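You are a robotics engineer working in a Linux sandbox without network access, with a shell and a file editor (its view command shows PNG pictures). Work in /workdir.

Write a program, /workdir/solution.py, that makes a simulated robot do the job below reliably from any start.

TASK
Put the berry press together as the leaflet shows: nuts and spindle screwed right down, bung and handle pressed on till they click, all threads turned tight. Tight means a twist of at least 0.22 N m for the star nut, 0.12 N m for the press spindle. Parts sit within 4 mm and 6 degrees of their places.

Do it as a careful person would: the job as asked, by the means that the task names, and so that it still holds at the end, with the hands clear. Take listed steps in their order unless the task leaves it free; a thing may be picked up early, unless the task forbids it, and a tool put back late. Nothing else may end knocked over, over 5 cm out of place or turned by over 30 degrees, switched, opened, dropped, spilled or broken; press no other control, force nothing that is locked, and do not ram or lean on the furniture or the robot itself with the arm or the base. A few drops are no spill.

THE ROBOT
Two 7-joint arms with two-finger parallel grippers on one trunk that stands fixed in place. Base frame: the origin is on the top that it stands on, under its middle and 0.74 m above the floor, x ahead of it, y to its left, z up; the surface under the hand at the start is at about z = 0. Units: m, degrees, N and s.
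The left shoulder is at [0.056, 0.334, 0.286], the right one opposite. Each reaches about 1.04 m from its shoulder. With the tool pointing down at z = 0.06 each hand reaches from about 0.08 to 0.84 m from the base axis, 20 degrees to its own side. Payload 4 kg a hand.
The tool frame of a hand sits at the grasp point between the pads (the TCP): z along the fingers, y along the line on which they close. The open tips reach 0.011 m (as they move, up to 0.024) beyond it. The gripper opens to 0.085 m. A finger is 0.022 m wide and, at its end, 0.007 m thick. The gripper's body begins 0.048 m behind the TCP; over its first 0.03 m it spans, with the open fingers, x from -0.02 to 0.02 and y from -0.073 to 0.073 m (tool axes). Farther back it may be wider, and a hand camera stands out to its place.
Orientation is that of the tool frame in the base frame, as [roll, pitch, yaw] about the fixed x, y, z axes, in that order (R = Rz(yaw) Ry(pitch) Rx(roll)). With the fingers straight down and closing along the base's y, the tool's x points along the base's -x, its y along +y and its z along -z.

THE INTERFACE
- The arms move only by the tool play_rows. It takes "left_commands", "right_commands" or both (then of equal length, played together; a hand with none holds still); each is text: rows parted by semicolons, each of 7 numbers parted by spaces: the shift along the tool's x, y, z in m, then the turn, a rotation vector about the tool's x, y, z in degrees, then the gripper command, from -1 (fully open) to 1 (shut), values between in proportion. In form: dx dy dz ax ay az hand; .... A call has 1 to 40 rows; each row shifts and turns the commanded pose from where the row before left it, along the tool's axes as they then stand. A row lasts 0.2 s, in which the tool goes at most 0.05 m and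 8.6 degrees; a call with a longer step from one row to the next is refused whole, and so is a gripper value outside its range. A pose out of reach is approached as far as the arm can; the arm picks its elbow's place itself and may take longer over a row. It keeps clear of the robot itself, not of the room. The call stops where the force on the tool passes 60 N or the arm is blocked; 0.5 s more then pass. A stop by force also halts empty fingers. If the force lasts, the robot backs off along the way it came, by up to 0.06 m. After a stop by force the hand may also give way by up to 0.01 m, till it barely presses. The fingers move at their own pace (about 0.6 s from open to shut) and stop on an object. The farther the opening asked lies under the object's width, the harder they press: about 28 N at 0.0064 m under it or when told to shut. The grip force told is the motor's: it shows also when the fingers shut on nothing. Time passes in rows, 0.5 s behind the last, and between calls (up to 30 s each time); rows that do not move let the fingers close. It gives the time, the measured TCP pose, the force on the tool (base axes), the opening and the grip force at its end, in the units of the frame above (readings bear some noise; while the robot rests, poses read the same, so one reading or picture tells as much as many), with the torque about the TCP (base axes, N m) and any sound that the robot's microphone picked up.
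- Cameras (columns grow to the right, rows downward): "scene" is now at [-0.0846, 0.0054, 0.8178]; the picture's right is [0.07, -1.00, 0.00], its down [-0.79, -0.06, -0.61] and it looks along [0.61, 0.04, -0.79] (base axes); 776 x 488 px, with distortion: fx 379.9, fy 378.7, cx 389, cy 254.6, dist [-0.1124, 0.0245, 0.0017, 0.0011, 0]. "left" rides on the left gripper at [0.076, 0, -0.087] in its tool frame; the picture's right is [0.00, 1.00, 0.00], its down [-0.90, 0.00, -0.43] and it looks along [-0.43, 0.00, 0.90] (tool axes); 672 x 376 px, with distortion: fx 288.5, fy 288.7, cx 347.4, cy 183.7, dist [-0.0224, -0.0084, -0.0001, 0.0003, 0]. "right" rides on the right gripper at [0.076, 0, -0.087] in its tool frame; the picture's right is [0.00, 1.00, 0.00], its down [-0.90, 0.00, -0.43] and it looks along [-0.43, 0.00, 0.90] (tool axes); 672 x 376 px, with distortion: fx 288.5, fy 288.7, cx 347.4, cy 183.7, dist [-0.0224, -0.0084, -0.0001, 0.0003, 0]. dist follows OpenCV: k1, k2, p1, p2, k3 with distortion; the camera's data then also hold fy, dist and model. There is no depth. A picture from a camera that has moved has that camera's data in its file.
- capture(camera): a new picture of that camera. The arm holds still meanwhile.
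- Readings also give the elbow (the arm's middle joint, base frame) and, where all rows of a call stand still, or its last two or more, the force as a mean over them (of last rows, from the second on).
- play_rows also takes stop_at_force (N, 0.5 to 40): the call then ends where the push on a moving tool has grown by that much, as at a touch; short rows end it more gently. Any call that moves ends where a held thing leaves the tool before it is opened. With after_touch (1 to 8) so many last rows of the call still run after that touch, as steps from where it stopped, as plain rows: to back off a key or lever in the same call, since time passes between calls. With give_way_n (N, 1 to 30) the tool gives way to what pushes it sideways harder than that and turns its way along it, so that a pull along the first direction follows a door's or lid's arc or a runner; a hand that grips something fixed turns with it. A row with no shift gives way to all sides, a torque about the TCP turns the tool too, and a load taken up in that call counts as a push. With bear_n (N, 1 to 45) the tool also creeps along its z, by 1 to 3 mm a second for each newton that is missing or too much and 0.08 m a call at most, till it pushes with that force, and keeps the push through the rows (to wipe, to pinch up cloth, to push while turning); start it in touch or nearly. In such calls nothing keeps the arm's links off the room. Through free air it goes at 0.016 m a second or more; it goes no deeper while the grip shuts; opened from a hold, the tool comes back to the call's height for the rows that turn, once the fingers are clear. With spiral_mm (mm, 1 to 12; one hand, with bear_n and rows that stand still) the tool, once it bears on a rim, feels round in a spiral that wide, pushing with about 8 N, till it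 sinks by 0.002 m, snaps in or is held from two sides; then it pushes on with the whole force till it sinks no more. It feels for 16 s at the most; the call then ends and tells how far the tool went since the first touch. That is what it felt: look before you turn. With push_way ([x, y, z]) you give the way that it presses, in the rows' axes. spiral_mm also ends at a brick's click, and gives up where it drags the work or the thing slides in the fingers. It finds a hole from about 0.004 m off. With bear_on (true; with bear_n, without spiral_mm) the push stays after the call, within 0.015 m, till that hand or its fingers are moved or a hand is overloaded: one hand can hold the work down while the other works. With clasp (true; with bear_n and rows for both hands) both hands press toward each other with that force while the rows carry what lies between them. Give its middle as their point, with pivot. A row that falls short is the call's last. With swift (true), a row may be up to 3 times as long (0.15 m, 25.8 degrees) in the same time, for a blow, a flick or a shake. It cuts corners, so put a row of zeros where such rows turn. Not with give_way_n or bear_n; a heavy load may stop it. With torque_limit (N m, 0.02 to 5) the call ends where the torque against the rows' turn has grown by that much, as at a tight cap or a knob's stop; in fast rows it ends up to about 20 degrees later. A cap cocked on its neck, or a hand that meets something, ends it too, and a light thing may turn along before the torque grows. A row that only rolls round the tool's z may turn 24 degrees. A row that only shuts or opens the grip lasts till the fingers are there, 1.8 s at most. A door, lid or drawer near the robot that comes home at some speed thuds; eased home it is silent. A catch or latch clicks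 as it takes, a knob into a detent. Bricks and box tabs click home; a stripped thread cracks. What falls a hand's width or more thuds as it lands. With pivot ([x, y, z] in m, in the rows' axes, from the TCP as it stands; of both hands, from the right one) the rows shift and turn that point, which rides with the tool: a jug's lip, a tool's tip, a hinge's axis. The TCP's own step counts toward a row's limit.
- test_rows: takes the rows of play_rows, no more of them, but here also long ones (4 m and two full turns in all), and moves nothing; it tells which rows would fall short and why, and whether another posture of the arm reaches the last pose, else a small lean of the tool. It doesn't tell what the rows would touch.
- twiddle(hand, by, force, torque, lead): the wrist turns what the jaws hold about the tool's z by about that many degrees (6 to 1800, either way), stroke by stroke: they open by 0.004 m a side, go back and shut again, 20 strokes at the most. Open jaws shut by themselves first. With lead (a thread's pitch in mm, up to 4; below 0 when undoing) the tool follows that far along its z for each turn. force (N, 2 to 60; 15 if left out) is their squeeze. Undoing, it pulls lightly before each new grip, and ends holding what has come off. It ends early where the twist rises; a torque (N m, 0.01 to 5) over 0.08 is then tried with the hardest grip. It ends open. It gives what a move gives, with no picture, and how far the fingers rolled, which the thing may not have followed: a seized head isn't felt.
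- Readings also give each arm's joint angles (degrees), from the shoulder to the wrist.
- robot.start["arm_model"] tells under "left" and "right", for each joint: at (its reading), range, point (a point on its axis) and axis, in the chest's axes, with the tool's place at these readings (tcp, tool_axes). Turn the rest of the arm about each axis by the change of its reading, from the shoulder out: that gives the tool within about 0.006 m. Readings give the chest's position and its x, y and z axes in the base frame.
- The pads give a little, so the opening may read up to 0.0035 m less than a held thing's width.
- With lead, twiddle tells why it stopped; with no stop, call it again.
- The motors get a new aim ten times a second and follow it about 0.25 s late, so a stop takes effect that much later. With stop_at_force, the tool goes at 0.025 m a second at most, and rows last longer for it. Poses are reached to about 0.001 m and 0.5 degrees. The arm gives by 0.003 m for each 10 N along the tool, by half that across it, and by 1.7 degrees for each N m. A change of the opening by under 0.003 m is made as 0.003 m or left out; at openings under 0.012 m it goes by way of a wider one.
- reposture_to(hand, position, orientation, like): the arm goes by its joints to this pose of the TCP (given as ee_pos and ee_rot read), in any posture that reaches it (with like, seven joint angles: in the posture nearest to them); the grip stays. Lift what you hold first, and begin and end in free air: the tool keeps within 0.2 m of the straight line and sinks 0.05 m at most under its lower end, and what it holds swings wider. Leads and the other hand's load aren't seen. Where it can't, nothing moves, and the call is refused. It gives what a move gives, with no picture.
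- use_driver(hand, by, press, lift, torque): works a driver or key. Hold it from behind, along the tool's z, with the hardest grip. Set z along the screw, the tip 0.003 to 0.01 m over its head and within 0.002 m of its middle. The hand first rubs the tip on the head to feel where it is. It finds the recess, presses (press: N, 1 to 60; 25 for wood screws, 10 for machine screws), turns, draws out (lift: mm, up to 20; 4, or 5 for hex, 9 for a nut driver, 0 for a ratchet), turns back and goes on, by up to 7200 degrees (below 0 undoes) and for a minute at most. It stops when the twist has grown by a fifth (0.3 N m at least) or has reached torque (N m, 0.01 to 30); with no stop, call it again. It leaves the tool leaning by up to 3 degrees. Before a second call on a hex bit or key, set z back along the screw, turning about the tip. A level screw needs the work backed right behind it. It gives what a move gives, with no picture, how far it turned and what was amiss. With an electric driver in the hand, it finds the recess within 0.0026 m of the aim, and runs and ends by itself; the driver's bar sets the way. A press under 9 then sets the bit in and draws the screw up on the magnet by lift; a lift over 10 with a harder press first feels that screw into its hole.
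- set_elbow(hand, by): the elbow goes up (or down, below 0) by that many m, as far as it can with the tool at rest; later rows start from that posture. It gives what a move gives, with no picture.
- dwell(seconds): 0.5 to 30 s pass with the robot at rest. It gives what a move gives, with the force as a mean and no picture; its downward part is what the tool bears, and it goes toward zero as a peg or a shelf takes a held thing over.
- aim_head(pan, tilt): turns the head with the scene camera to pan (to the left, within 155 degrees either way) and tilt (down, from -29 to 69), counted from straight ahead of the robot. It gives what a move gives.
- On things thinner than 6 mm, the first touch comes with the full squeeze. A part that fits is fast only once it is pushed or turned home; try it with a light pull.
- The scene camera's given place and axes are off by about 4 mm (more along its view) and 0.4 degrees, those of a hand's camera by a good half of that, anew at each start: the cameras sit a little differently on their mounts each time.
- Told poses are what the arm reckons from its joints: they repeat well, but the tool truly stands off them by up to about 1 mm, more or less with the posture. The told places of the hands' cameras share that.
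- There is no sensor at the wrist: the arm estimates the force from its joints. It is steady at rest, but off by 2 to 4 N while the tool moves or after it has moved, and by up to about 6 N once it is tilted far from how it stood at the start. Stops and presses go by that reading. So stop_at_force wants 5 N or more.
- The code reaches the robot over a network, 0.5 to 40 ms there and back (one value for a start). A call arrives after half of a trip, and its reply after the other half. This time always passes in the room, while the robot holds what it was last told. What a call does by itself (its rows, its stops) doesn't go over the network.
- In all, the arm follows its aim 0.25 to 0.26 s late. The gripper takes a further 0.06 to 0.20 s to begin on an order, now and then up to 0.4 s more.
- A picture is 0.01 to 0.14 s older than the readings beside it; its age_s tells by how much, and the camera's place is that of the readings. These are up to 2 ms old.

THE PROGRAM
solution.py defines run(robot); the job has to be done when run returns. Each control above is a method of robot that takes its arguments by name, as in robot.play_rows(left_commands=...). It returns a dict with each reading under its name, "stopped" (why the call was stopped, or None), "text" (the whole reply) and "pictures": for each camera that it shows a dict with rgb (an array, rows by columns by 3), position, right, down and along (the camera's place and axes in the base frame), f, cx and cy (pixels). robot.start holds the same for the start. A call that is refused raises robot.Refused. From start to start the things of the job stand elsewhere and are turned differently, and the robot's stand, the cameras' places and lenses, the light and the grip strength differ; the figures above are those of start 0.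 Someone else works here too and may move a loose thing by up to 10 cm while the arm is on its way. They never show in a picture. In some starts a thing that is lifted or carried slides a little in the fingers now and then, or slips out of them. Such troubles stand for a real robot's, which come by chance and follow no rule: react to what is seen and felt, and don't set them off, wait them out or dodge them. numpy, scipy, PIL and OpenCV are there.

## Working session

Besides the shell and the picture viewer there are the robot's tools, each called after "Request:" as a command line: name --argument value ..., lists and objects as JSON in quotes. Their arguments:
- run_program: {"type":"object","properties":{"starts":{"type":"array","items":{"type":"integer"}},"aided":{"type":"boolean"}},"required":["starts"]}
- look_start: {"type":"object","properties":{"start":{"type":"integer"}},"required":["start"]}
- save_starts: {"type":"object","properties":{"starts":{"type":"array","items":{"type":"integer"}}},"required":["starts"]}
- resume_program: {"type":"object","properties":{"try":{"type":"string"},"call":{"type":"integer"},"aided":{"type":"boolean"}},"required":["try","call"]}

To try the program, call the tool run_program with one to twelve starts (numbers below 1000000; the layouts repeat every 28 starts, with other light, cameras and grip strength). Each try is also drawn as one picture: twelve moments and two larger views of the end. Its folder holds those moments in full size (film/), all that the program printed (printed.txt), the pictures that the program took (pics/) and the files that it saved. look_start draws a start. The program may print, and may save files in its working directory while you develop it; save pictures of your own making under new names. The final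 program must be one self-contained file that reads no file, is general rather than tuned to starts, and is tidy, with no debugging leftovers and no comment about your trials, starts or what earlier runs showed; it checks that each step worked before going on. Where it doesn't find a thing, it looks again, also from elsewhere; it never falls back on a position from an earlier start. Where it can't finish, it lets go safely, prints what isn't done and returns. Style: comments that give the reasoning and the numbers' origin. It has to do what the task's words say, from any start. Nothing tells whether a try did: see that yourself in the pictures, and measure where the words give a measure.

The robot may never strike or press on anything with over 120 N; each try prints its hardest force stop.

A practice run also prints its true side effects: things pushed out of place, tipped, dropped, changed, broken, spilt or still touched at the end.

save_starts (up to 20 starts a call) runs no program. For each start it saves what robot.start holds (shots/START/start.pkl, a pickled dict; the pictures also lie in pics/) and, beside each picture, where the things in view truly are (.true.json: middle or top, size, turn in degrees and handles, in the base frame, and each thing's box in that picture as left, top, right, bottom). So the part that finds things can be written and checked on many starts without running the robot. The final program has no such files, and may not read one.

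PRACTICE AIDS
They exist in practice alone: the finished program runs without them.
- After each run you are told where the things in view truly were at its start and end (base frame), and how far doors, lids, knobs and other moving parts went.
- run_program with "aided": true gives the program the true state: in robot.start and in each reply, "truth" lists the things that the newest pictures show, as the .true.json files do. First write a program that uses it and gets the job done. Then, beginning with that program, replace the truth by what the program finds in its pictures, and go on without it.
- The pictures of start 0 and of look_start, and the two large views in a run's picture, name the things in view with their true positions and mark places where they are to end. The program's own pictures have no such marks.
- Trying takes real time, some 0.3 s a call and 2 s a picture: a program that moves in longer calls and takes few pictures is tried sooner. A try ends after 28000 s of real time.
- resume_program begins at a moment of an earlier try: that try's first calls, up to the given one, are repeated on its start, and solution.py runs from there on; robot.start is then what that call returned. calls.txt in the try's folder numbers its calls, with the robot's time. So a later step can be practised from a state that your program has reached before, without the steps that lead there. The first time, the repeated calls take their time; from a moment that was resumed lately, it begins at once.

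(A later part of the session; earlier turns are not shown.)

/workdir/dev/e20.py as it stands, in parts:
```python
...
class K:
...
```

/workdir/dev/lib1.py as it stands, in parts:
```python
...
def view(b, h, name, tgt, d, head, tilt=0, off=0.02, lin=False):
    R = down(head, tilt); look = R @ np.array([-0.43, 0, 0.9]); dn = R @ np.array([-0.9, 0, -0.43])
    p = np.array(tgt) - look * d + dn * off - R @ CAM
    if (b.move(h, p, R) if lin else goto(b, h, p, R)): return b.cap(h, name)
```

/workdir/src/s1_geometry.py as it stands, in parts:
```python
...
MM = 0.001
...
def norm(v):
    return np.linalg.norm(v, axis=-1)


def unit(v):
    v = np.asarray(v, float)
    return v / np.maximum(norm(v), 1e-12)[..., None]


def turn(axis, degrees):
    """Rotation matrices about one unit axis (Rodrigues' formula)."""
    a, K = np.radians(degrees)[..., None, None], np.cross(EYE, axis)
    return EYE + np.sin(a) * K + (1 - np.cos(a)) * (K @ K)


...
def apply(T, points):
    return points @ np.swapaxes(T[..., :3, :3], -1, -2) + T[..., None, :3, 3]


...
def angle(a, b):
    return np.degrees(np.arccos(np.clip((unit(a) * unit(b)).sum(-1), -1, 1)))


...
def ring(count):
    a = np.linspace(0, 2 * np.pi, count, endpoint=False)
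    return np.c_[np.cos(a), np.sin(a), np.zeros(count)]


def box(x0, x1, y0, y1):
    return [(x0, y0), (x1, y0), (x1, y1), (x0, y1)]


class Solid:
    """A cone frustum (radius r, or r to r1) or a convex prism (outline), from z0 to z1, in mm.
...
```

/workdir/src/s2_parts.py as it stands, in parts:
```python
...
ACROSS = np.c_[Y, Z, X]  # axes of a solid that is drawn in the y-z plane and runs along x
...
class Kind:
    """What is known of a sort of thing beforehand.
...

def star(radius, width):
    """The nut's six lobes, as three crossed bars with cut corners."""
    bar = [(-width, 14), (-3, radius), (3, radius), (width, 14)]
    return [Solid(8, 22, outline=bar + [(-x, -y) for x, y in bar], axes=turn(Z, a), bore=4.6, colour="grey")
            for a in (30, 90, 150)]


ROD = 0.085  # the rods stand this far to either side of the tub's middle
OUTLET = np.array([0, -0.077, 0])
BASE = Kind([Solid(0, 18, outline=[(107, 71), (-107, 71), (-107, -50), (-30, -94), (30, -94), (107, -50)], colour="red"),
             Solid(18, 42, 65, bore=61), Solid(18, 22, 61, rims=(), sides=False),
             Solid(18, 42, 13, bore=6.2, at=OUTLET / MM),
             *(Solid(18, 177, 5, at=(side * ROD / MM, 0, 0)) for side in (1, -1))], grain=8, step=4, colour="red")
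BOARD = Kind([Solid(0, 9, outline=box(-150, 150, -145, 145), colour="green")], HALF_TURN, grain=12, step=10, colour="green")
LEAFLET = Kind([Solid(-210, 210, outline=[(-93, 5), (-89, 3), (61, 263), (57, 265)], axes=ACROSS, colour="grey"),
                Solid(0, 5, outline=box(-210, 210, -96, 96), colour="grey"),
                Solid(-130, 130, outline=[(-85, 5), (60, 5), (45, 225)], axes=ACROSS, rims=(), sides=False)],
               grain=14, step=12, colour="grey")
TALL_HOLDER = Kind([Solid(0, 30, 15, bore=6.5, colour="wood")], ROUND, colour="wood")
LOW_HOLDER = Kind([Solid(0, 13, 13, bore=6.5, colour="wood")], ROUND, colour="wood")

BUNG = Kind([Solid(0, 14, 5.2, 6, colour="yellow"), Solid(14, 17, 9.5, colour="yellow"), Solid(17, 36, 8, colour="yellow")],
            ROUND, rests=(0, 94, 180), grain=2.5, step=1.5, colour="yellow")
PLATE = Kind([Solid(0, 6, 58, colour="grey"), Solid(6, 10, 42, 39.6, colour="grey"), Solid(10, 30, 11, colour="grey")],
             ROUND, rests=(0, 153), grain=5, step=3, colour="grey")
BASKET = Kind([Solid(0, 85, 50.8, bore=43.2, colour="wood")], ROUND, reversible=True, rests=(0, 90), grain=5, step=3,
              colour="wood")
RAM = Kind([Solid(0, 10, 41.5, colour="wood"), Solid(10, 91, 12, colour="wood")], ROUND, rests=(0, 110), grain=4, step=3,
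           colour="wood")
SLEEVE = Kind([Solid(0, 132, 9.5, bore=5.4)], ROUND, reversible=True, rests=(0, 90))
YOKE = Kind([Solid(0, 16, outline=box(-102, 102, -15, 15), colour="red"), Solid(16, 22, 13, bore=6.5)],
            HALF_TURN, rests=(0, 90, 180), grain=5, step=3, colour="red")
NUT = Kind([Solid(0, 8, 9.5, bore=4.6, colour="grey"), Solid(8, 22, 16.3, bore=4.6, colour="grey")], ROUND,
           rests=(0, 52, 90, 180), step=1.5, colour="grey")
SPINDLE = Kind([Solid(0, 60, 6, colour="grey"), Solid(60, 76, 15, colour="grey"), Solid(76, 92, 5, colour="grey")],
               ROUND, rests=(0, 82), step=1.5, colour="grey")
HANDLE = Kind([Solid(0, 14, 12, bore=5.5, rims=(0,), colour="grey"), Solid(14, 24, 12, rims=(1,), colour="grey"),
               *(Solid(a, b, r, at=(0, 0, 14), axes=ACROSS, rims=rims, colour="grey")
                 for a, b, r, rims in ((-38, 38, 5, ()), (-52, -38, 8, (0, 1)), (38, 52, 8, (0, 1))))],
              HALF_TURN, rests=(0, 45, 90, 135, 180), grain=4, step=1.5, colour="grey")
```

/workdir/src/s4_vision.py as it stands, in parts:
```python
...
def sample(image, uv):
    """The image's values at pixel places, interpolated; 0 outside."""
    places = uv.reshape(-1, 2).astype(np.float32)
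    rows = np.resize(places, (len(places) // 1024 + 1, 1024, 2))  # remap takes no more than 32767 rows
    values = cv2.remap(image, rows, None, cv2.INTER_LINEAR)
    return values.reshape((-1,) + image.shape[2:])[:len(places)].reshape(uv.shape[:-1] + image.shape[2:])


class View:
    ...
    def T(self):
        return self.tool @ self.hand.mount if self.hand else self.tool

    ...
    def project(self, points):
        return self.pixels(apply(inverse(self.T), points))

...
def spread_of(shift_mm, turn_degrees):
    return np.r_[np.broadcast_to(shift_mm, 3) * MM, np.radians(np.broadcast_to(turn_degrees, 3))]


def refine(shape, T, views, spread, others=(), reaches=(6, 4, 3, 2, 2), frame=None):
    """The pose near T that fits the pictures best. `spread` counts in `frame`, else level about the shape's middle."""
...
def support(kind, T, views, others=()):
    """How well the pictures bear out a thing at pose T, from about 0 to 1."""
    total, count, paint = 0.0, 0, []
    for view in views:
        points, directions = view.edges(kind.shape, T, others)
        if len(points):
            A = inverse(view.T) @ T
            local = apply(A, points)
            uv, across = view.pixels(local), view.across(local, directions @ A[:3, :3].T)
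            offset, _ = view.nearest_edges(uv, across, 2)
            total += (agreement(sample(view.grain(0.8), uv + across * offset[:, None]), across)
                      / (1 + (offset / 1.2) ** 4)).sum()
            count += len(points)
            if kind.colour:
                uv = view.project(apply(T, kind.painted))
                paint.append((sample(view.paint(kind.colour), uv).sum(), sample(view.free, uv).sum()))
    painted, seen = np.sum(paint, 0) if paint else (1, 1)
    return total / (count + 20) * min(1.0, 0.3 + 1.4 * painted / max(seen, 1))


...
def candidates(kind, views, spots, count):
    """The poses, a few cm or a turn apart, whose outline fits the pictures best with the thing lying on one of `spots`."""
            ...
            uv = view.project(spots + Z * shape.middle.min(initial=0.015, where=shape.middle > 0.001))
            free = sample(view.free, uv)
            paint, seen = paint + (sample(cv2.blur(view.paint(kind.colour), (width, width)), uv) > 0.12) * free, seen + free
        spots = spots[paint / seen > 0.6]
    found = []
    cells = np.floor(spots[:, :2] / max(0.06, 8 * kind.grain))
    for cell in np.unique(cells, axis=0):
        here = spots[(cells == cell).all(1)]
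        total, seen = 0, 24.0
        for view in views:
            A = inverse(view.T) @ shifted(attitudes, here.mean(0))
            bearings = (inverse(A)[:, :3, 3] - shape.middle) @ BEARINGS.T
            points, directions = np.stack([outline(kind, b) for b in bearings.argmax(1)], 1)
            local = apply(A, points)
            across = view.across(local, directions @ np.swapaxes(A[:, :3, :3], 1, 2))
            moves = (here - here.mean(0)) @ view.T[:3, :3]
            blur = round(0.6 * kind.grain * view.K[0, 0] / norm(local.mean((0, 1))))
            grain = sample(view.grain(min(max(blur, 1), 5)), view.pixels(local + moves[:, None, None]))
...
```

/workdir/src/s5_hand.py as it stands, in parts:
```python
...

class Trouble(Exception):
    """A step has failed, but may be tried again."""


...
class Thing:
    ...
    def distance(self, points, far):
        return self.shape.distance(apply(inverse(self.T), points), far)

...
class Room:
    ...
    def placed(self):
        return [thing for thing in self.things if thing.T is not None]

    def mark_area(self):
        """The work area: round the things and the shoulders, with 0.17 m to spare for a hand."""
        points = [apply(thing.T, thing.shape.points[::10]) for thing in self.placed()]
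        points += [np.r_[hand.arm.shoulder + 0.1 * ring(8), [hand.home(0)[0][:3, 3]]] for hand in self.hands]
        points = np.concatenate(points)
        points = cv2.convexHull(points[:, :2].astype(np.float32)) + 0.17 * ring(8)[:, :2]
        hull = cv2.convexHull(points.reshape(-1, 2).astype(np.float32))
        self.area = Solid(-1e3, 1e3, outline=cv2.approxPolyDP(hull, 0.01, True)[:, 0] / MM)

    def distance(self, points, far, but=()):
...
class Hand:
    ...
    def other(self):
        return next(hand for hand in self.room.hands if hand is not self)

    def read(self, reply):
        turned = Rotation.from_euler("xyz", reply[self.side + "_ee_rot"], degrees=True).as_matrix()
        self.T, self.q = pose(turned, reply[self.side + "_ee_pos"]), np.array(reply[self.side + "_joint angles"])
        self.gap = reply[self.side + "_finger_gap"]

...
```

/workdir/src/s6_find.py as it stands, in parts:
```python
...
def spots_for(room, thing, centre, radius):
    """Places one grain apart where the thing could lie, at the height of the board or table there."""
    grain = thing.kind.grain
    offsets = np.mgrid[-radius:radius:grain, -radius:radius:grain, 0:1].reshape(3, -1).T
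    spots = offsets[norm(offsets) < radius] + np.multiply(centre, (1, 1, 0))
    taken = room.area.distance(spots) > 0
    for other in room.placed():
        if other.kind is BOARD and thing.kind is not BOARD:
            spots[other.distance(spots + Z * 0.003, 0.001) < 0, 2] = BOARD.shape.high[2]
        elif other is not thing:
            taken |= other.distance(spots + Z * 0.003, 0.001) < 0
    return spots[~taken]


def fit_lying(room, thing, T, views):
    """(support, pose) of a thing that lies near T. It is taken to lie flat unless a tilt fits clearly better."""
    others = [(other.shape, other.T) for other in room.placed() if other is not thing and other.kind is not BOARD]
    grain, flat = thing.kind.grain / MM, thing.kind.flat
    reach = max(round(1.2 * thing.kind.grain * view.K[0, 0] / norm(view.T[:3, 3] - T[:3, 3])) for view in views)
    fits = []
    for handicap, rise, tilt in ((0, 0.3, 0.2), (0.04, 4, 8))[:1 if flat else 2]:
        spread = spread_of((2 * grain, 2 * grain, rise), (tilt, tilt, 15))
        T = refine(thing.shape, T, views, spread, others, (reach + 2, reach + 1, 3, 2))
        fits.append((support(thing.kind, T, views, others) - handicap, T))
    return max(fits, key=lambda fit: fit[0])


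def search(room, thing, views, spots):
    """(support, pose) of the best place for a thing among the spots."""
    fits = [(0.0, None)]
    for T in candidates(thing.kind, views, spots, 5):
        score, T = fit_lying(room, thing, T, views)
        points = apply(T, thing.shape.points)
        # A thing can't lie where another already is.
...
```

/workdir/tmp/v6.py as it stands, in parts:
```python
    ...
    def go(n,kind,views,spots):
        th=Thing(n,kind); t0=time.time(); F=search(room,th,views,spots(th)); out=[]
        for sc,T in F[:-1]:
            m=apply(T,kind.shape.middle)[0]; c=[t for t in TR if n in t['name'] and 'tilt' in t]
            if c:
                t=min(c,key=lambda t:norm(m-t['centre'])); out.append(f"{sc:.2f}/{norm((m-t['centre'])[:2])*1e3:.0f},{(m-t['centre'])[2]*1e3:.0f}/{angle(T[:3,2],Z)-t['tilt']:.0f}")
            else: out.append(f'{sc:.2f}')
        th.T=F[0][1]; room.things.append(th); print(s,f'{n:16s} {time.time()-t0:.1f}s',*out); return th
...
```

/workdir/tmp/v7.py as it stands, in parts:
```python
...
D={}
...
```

View /workdir/tmp/a.png

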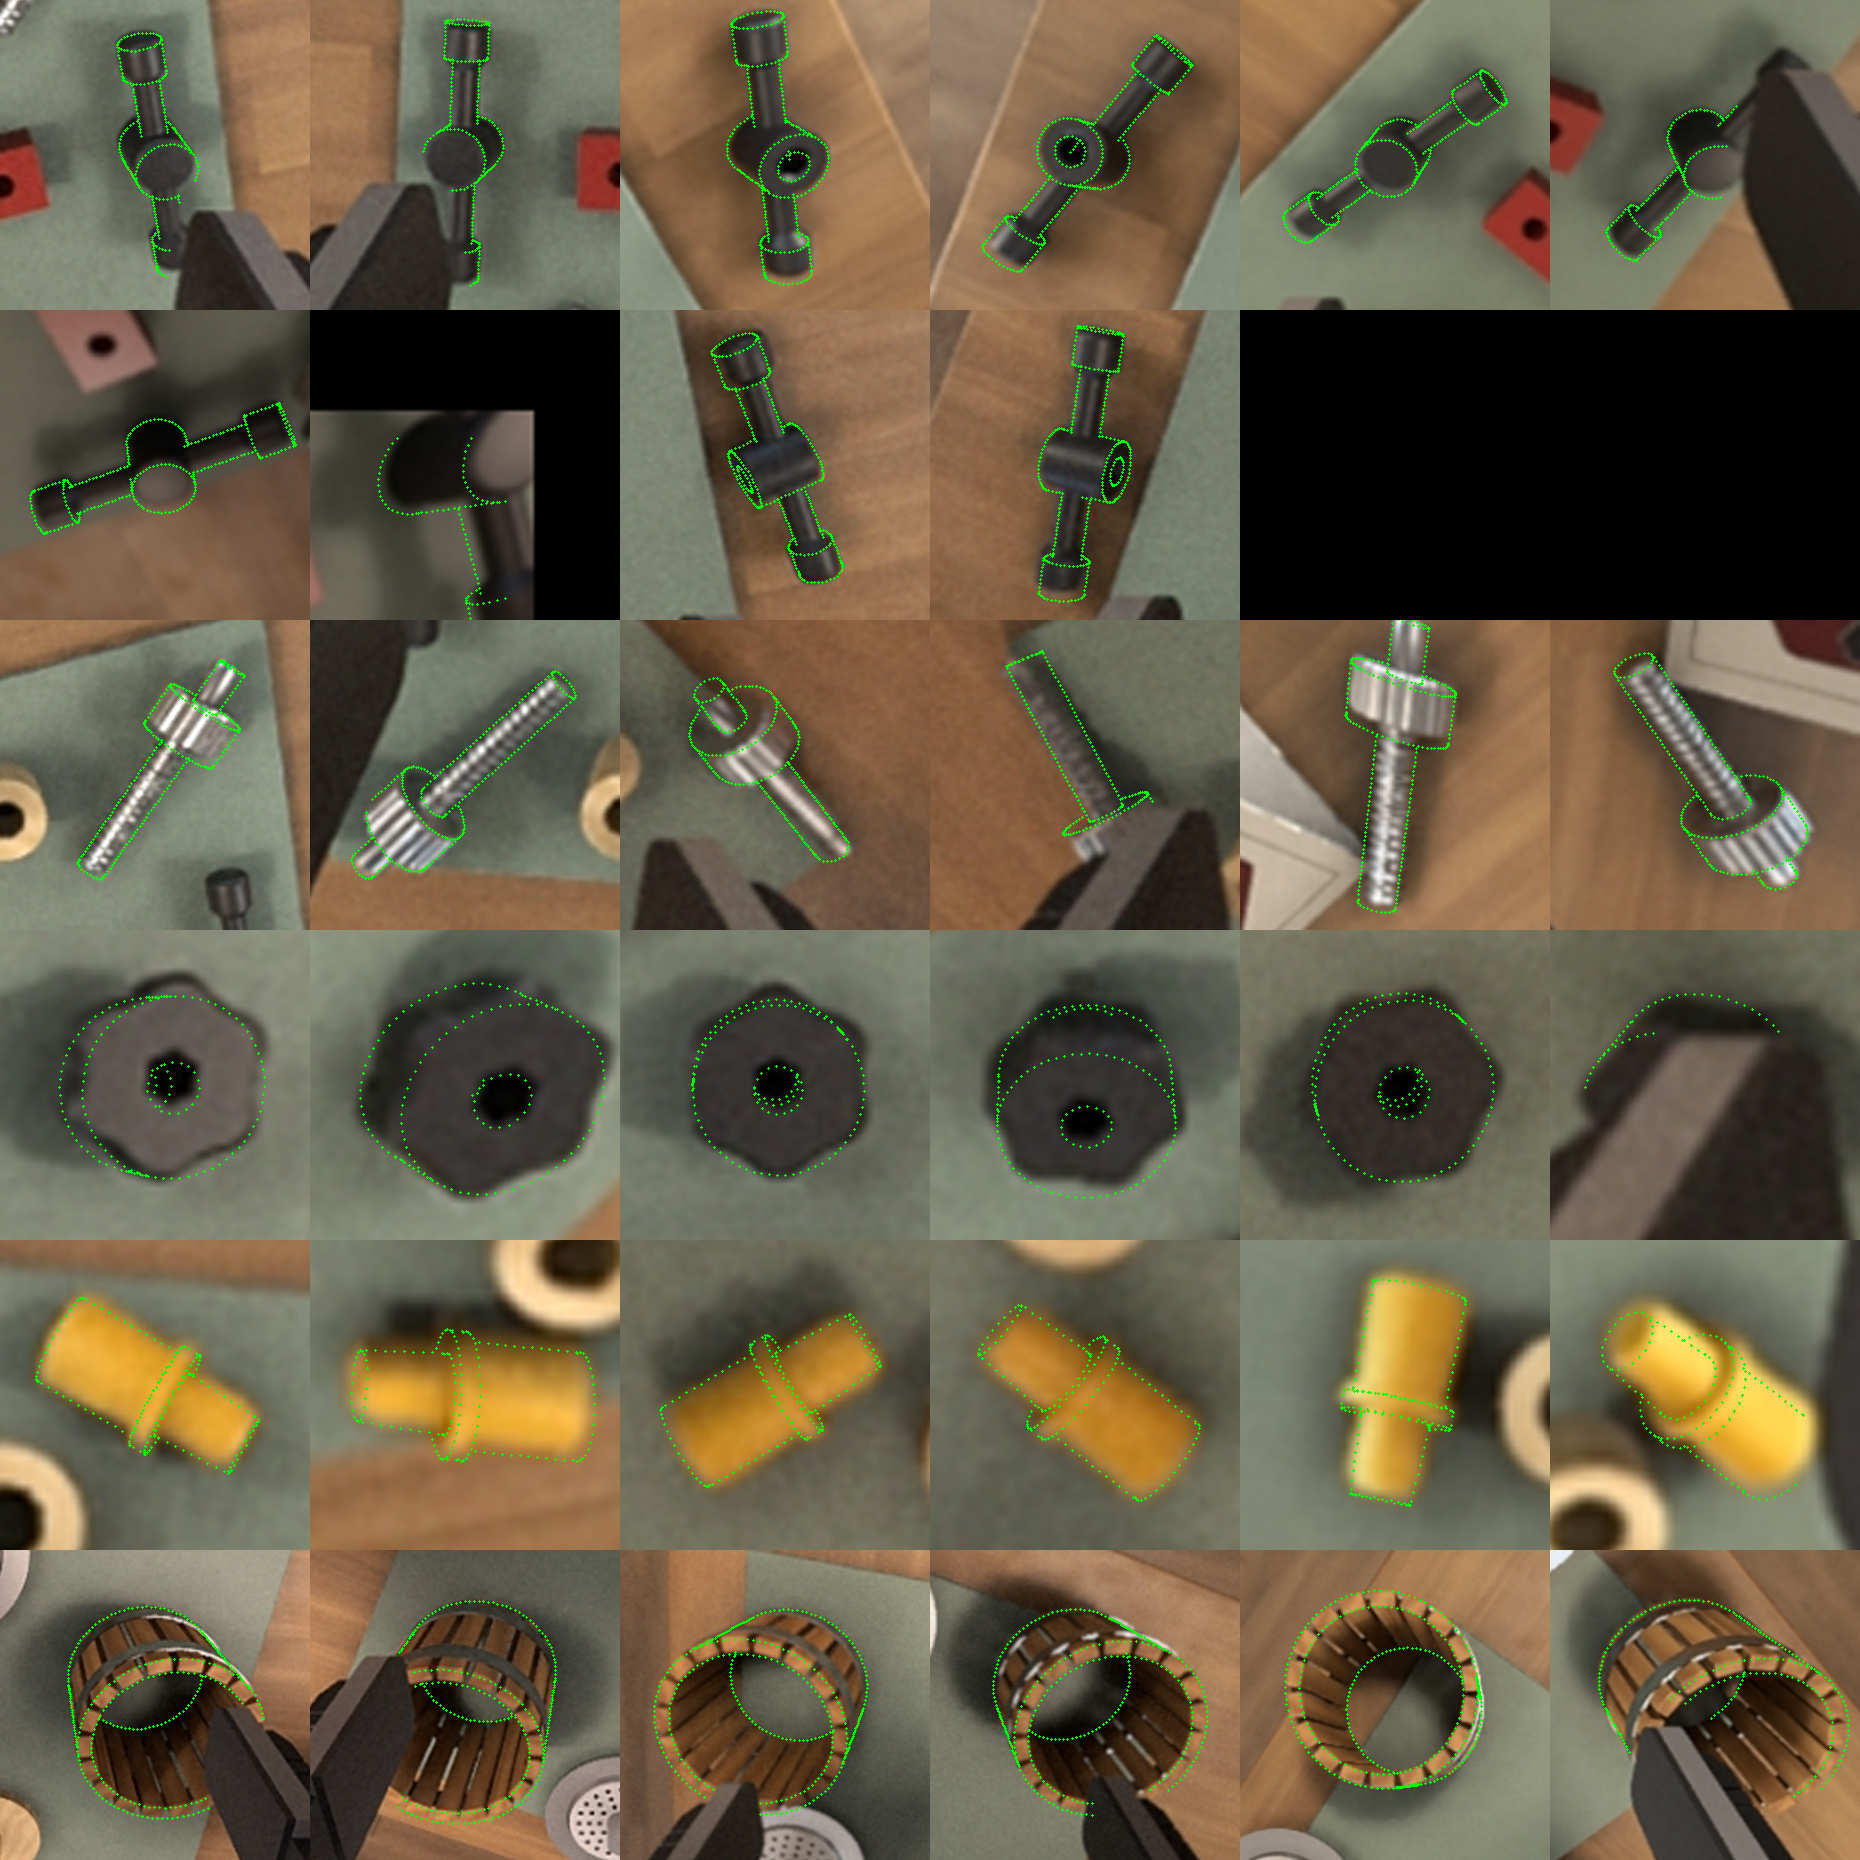

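```bash
cd /workdir && python - <<'E'
s=open('src/s2_parts.py').read()
s=s[:s.index("def star(")]+'''ROD = 0.085  # the rods stand this far to either side of the tub's middle
OUTLET = np.array([0, -0.077, 0])
BASE = Kind([Solid(0, 17, outline=[(107, 71), (-107, 71), (-107, -50), (-30, -94), (30, -94), (107, -50)], colour="red"),
             Solid(18, 42, 65.2, bore=61.4), Solid(18, 22, 62, rims=(), sides=False),
             Solid(18, 41.6, 13, bore=5.9, at=OUTLET / MM),
             Solid(88, 110, 5, at=(0, 0, 26), axes=turn(X, 90), rims=(1,)),  # the spout
             *(Solid(18, 177, 4.8, at=(side * ROD / MM, 0, 0)) for side in (1, -1))], grain=8, step=4, colour="red")
BOARD = Kind([Solid(0, 9, outline=box(-150, 150, -145, 145), colour="green")], HALF_TURN, grain=12, step=10, colour="green")
LEAFLET = Kind([Solid(-210, 210, outline=[(-93, 5), (-89, 3), (61, 263), (57, 265)], axes=ACROSS, colour="grey"),
                Solid(0, 4, outline=box(-210, 210, -96, 96), rims=(1,), colour="grey"),
                Solid(-130, 130, outline=[(-85, 5), (60, 5), (45, 225)], axes=ACROSS, rims=(), sides=False)],
               grain=14, step=12, colour="grey")
TALL_HOLDER = Kind([Solid(0, 30, 15, bore=6.5, colour="wood")], ROUND, colour="wood")
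LOW_HOLDER = Kind([Solid(0, 13, 13, bore=6.5, colour="wood")], ROUND, colour="wood")

BUNG = Kind([Solid(0, 14, 5.2, 6, colour="yellow"), Solid(14, 17, 9.2, colour="yellow"), Solid(17, 36, 7.9, colour="yellow")],
            ROUND, rests=(0, 94, 180), grain=2.5, step=1.5, colour="yellow")
PLATE = Kind([Solid(0, 6, 58.3, colour="grey"), Solid(6, 10, 42, 39.6, colour="grey"), Solid(10, 30, 11, colour="grey")],
             ROUND, rests=(0, 153), grain=5, step=3, colour="grey")
BASKET = Kind([Solid(0, 85, 50.8, bore=43.2, colour="wood"), Solid(10, 20, 52, bore=50), Solid(65, 75, 52, bore=50)],
              ROUND, reversible=True, rests=(0, 90), grain=4, step=3, colour="wood")
RAM = Kind([Solid(0, 10, 41.5, colour="wood"), Solid(10, 91, 12, colour="wood")], ROUND, rests=(0, 110), grain=4, step=3,
           colour="wood")
SLEEVE = Kind([Solid(0, 132, 9.5, bore=5.4)], ROUND, reversible=True, rests=(0, 90))
YOKE = Kind([Solid(0, 15.5, outline=box(-102, 102, -15, 15), colour="red"), Solid(16, 22, 13, bore=6.1),
             *(Solid(0, 15.6, 5.5, at=(side * ROD / MM, 0, 0), sides=False) for side in (1, -1))],  # the holes' rims
            HALF_TURN, rests=(0, 90, 180), grain=5, step=3, colour="red")
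NUT = Kind([Solid(0, 8, 10, bore=4.3, colour="grey"), Solid(8, 22, outline=18.2 * ring(6)[:, :2], bore=4.1, colour="grey")],
           turn(Z, np.arange(0, 360, 60)), rests=(0, 52, 90, 180), step=1.5, colour="grey")
SPINDLE = Kind([Solid(0, 60, 5.5, colour="grey"), Solid(60, 76, 14.4, colour="grey"), Solid(76, 92, 4.6, colour="grey")],
               ROUND, rests=(0, 82), step=1.5, colour="grey")
HANDLE = Kind([Solid(0, 14, 11.7, bore=5.2, rims=(0,), colour="grey"), Solid(14, 24, 11.7, rims=(1,), colour="grey"),
               *(Solid(a, b, r, at=(0, 0, 14), axes=ACROSS, rims=rims, colour="grey")
                 for a, b, r, rims in ((-38, 38, 4.8, ()), (-52, -38, 7.7, (0, 1)), (38, 52, 7.7, (0, 1))))],
              HALF_TURN, rests=(0, 45, 90, 135, 180), grain=4, step=1.5, colour="grey")
'''
open('src/s2_parts.py','w').write(s)
s=open('src/s4_vision.py').read()
s=s.replace('''    return total / (count + 20) * min(''','''    return total / (count + 20) * min(''')
s=s.replace("        total, seen = 0, 24.0\n","        total, seen = 0, 20.0 * len(views)  # so that what shows in few of the pictures counts for less\n")
open('src/s4_vision.py','w').write(s)
E
cat > tmp/hoop.py <<'E'
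exec(open('tmp/v7.py').read().split('for n in sys.argv')[0])
acc=0;n=0
for s,(d,V,TR) in D.items():
    t=[t for t in TR if 'basket' in t['name']][0]
    if t['tilt']: continue
    c=np.array(t['centre'])-Z*.0437
    for v in V[6:]:
        e=unit((v.T[:3,3]-c)*(1,1,0))
        if angle(v.T[:3,3]-c,Z)<25: continue
        sp=turn(Z,np.linspace(-30,30,30))@e; z=np.arange(-5,91)*MM
        uv=v.project(c+sp[None]*.0518+z[:,None,None]*Z)
        if sample(v.free,uv).mean()<1: continue
        p=np.log(sample(v.tone,uv).mean(1)); acc=acc+p[:,0]-p[:,2]; n+=1
print(n,list(zip(range(-5,91),(acc/n*100).astype(int).tolist())))
E
python tmp/hoop.py
```

```text
9 [(-5, 18), (-4, 19), (-3, 20), (-2, 22), (-1, 25), (0, 28), (1, 32), (2, 35), (3, 39), (4, 41), (5, 42), (6, 41), (7, 39), (8, 36), (9, 32), (10, 28), (11, 24), (12, 21), (13, 19), (14, 18), (15, 17), (16, 18), (17, 20), (18, 23), (19, 27), (20, 32), (21, 38), (22, 43), (23, 49), (24, 54), (25, 58), (26, 62), (27, 64), (28, 66), (29, 68), (30, 68), (31, 69), (32, 69), (33, 69), (34, 69), (35, 69), (36, 69), (37, 69), (38, 69), (39, 69), (40, 69), (41, 69), (42, 69), (43, 69), (44, 69), (45, 69), (46, 69), (47, 69), (48, 69), (49, 69), (50, 69), (51, 69), (52, 69), (53, 69), (54, 68), (55, 67), (56, 66), (57, 64), (58, 62), (59, 58), (60, 53), (61, 47), (62, 39), (63, 32), (64, 26), (65, 21), (66, 18), (67, 17), (68, 17), (69, 17), (70, 18), (71, 19), (72, 22), (73, 27), (74, 33), (75, 41), (76, 49), (77, 57), (78, 63), (79, 68), (80, 70), (81, 72), (82, 74), (83, 74), (84, 74), (85, 70), (86, 67), (87, 66), (88, 65), (89, 65), (90, 64)]
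```

```bash
cd /workdir && sed -i 's/Solid(10, 20, 52, bore=50), Solid(65, 75, 52, bore=50)/Solid(10, 22, 52, bore=50), Solid(63, 75, 52, bore=50)/' src/s2_parts.py && python - <<'E'
s=open('/workdir/src/s6_find.py').read()
s=s[:s.index("def fit_lying")]+'''def fit_lying(room, thing, T, views):
    """(support, pose) of a thing that lies near T. It is taken to lie as at T unless a tilt fits clearly better."""
    others = [(other.shape, other.T) for other in room.placed() if other is not thing and other.kind is not BOARD]
    grain = thing.kind.grain
    reach = max(round(1.2 * grain * view.K[0, 0] / norm(view.T[:3, 3] - T[:3, 3])) for view in views)
    fits = [(0.0, T)]
    for handicap, rise, tilt in ((0, 0.1, 0.05), (0.04, 4, 8))[:1 if thing.kind.flat else 2]:
        spread = spread_of((2 * grain / MM, 2 * grain / MM, rise), (tilt, tilt, 15))
        T = refine(thing.shape, T, views, spread, others, (reach + 2, reach + 1, 3, 2))
        if room.bears(thing, T):
            fits.append((support(thing.kind, T, views, others) - handicap, T))
    return max(fits, key=lambda fit: fit[0])


def search(room, thing, views, spots):
    """(support, pose) of the best place for a thing among the spots."""
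    fits = [(0.0, None)] + [fit_lying(room, thing, T, views) for T in candidates(thing.kind, views, spots, 5)]
    return sorted(fits, key=lambda fit: -fit[0])
'''
s=s.replace("np.multiply(centre, (1, 1, 0))","(centre[0], centre[1], TABLE)").replace("2] = BOARD.shape.high[2]","2] += BOARD.shape.high[2]")
open('/workdir/src/s6_find.py','w').write(s)
s=open('/workdir/src/s5_hand.py').read()
s=s.replace('''    def mark_area(self):''','''    def bears(self, thing, T):
        """Whether a thing could lie at T: on the table or on something, and not in another thing."""
        points = apply(T, thing.shape.points)
        gaps = np.min([points[:, 2] - TABLE] + [other.distance(points, 0.01) for other in self.placed() if other is not thing
                                                and (thing.kind is BOARD) <= (other.kind is BOARD)], 0)
        return gaps.min() < 0.005 and (gaps < -0.003).mean() < 0.02

    def mark_area(self):''').replace("class Trouble(","TABLE = -0.001  # the table's height as the cameras see it\n\n\nclass Trouble(")
open('/workdir/src/s5_hand.py','w').write(s)
s=open('/workdir/tmp/v6.py').read()
s=s.replace("for sc,T in F[:-1]:","for sc,T in [f for f in F if f[0]>0]:")
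open('/workdir/tmp/v6.py','w').write(s)
E
export OMP_NUM_THREADS=1 OPENBLAS_NUM_THREADS=1; python tmp/v6.py 1 2 6 > tmp/o1.txt & python tmp/v6.py 21 24 26 > tmp/o2.txt; wait; cat tmp/o1.txt tmp/o2.txt | grep -v "leaflet\|board\|tall\|low\|base" | sort -k2,3 -s
```

```text
1 drain plate      1.5s 0.75/0,-1/0 0.38/3,2/153 0.37/1,2/153 0.37/2,2/153 0.37/3,2/153
2 drain plate      0.9s 0.73/1,-1/0 0.34/4,2/153 0.34/3,2/153 0.32/1,2/153 0.30/19,2/153
6 drain plate      0.9s 0.76/1,-3/0 0.47/2,-12/166 0.34/2,-2/154 0.33/2,2/153 0.31/2,2/153
21 drain plate      1.2s 0.75/1,-1/0 0.34/2,2/153 0.31/1,3/150 0.28/3,2/153 0.25/21,2/153
24 drain plate      0.9s 0.74/1,-1/0 0.30/2,2/153 0.29/22,2/153 0.29/21,-0/155 0.27/20,2/153
26 drain plate      1.0s 0.68/3,-1/0 0.36/5,-6/158 0.35/5,-5/156 0.33/5,2/153 0.30/5,-5/152
1 outlet bung      0.8s 0.36/1,-1/1 0.36/1,-1/1 0.22/16,-1/1 0.17/10,8/-93 0.10/12,-1/1
2 outlet bung      0.7s 0.28/0,-1/1 0.13/10,8/-93 0.09/20,-1/1 0.08/20,-1/1 0.08/15,-1/1
6 outlet bung      0.7s 0.28/1,-1/1 0.22/16,-1/1 0.22/16,-1/1 0.08/21,-1/1 0.07/22,-1/1
21 outlet bung      0.8s 0.12/16,-1/1 0.11/22,8/-93 0.10/17,-1/1 0.06/22,-1/1 0.06/20,-1/1
24 outlet bung      0.8s 0.35/3,-1/-1 0.35/3,-1/-1 0.32/12,-1/-1 0.31/11,-1/-1 0.26/13,-1/-1
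26 outlet bung      0.7s 0.40/1,-1/-2 0.28/16,-4/-5 0.26/7,8/-96 0.20/9,5/-91 0.13/23,-1/-2
1 press basket     4.6s 0.49/0,-2/0 0.38/207,-3/87 0.21/9,-1/0 0.15/15,-2/0 0.10/177,-2/0
2 press basket     3.4s 0.42/0,-2/0 0.16/10,-2/0 0.15/9,-2/0 0.13/16,-1/0 0.09/170,-1/0
6 press basket     3.1s 0.45/1,-2/0 0.18/10,-2/0 0.13/238,-11/0 0.13/231,-1/90 0.12/301,-2/0
21 press basket     4.2s 0.17/5,-8/-10 0.17/12,1/-10 0.12/314,-8/-10 0.10/308,-8/-10 0.09/299,1/-10
24 press basket     3.8s 0.45/0,-2/0 0.19/10,-1/0 0.15/11,-1/0 0.12/11,8/90 0.11/58,8/90
26 press basket     3.6s 0.42/2,-2/0 0.20/12,-1/0 0.14/42,9/89 0.11/15,-2/0 0.11/228,-1/0
1 press handle     3.7s 0.49/1,-3/1 0.49/1,-3/1 0.41/2,-1/180 0.41/2,-1/180 0.38/1,-1/90
2 press handle     1.6s 0.24/1,-7/-9 0.16/189,-9/-17 0.13/188,-4/118 0.03/161,-0/73
6 press handle     2.6s 0.48/2,-4/-1 0.48/2,-4/-1 0.36/1,-1/-180 0.33/1,-1/-180 0.26/1,-1/-90
21 press handle     2.2s 0.46/1,-2/1 0.38/1,-1/180 0.30/3,-1/90 0.30/2,-1/90 0.28/2,1/148
24 press handle     3.5s 0.47/2,-3/1 0.40/2,-1/180 0.36/1,-1/90 0.34/4,-1/90 0.29/3,0/129
26 press handle     2.7s 0.43/1,-1/-0 0.43/1,-2/-1 0.32/5,-1/14 0.31/3,-0/77 0.30/1,-1/-90
1 press spindle    2.1s 0.33/1,-1/-0 0.33/1,-1/0 0.24/4,-1/0 0.21/5,-4/3 0.09/175,-10/0
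2 press spindle    1.0s 0.37/326,33/-78 0.30/3,-1/-0 0.29/4,-1/-0 0.27/5,-1/-0 0.27/323,33/-82
6 press spindle    1.5s 0.38/3,-0/6 0.37/3,0/6 0.25/2,-1/0 0.17/4,-1/0
21 press spindle    1.4s 0.37/1,-1/3 0.34/1,-2/0 0.24/4,-1/3 0.21/5,-1/3 0.14/4,-2/4
24 press spindle    2.0s 0.34/2,-1/0 0.30/2,-1/1 0.22/7,-1/0
26 press spindle    1.6s 0.31/2,-1/-0 0.24/4,-1/-0 0.23/4,-0/4 0.17/3,-1/-0 0.07/14,33/-82
1 press yoke       2.6s 0.76/1,-10/179 0.74/1,-3/0 0.63/9,-10/179 0.62/19,-10/179 0.60/12,-10/179
2 press yoke       1.9s 0.76/0,-1/0 0.76/0,-1/0 0.55/3,-1/180 0.46/17,-1/180 0.43/13,-1/180
6 press yoke       1.7s 0.73/1,-10/180 0.72/1,-3/1 0.55/21,-10/179 0.52/18,-10/180 0.42/19,-4/0
21 press yoke       2.4s 0.78/1,-9/179 0.76/1,-1/0 0.76/1,-1/0 0.60/13,-9/179 0.59/18,-9/179
24 press yoke       2.4s 0.63/1,-10/180 0.63/1,-10/180 0.60/1,-3/0 0.60/1,-3/0 0.48/13,-10/180
26 press yoke       1.9s 0.81/0,-1/0 0.80/0,-8/180 0.64/11,-9/180 0.62/20,-8/180 0.55/11,-1/0
1 spacer sleeve    5.3s 0.67/1,-1/0 0.57/1,-1/0 0.35/19,-1/0 0.31/21,-1/0 0.27/20,-1/0
1 spacer sleeve    4.6s 0.61/1,-1/0 0.30/15,-1/0 0.26/21,-1/0 0.03/19,-1/3
2 spacer sleeve    5.3s 0.60/0,-1/0 0.26/133,-58/90 0.23/128,-58/90 0.20/79,-58/90
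2 spacer sleeve    5.0s 0.26/133,-58/90 0.23/128,-58/90 0.20/79,-58/90
6 spacer sleeve    5.3s 0.52/1,-1/0 0.52/1,-1/0 0.35/261,-66/90 0.35/272,-66/90 0.32/258,-66/90
6 spacer sleeve    5.2s 0.52/1,-1/0 0.35/261,-66/90 0.35/272,-66/90 0.32/258,-66/90
21 spacer sleeve    5.1s 0.55/1,-1/0 0.52/0,-1/0 0.27/133,-57/90 0.10/79,-58/90
21 spacer sleeve    4.7s 0.52/0,-1/0 0.27/133,-57/90 0.10/79,-58/90
24 spacer sleeve    4.8s 0.50/2,-3/0 0.40/303,-66/90 0.37/302,-66/87 0.34/301,-66/90 0.33/301,-67/90
24 spacer sleeve    4.6s 0.40/303,-66/90 0.37/302,-66/87 0.34/301,-66/90 0.33/301,-67/90 0.33/2,-1/0
26 spacer sleeve    5.1s 0.60/1,-1/0 0.59/1,-1/0 0.33/219,-63/90 0.32/231,-63/91 0.29/235,-63/91
26 spacer sleeve    5.1s 0.59/1,-1/0 0.33/219,-63/90 0.32/231,-63/91 0.29/235,-63/91
1 star nut         2.3s 0.58/1,-3/1 0.58/1,-3/1 0.57/1,-3/2 0.39/2,4/177 0.31/3,-1/180
1 star nut         1.7s 0.57/1,-3/2 0.50/0,-1/0 0.49/1,-1/0 0.31/3,-1/180 0.26/2,3/177
2 star nut         1.2s 0.58/1,-1/0 0.58/1,-1/0 0.55/1,-1/0 0.32/4,3/52 0.26/2,6/164
2 star nut         1.1s 0.55/1,-1/0 0.24/0,8/178
6 star nut         1.7s 0.53/1,-3/3 0.53/1,-3/3 0.53/0,-3/3 0.52/0,-3/3 0.35/1,3/176
6 star nut         1.7s 0.53/0,-3/3 0.52/0,-3/3 0.52/1,-1/0 0.51/1,-1/0 0.35/1,3/176
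21 star nut         1.5s 0.56/1,-2/2 0.56/1,-2/2 0.56/1,-2/2 0.34/1,5/174 0.22/5,-1/180
21 star nut         1.1s 0.53/1,-1/0 0.53/1,-1/0 0.52/1,-1/0 0.25/1,5/172
24 star nut         2.0s 0.47/3,-1/0 0.47/3,-1/0 0.47/3,-1/0 0.40/3,-1/0 0.33/2,2/176
24 star nut         1.8s 0.42/2,-3/3 0.34/1,-1/0
26 star nut         1.6s 0.61/0,-1/0 0.60/0,-1/0 0.60/1,-1/0 0.59/1,-1/0 0.26/4,-1/180
26 star nut         1.5s 0.60/1,-1/0 0.59/1,-1/0 0.56/1,-1/0 0.39/1,-1/1 0.26/4,-1/180
1 wooden ram       4.2s 0.66/0,1/0 0.66/0,1/0 0.17/139,-29/110 0.06/161,-29/110
2 wooden ram       3.8s 0.66/1,-1/0 0.62/1,-1/0 0.62/1,-1/0
6 wooden ram       3.6s 0.71/1,-1/0 0.71/1,-1/0 0.65/0,-1/1 0.50/5,3/6 0.10/291,-11/0
21 wooden ram       4.0s 0.35/8,1/-14 0.29/5,-2/-7 0.17/308,-2/-10
24 wooden ram       4.4s 0.68/1,-1/0 0.68/1,-1/0 0.66/0,-0/0
26 wooden ram       4.2s 0.63/2,-2/0 0.63/1,-2/0 0.63/1,-2/0 0.62/1,-2/0
```

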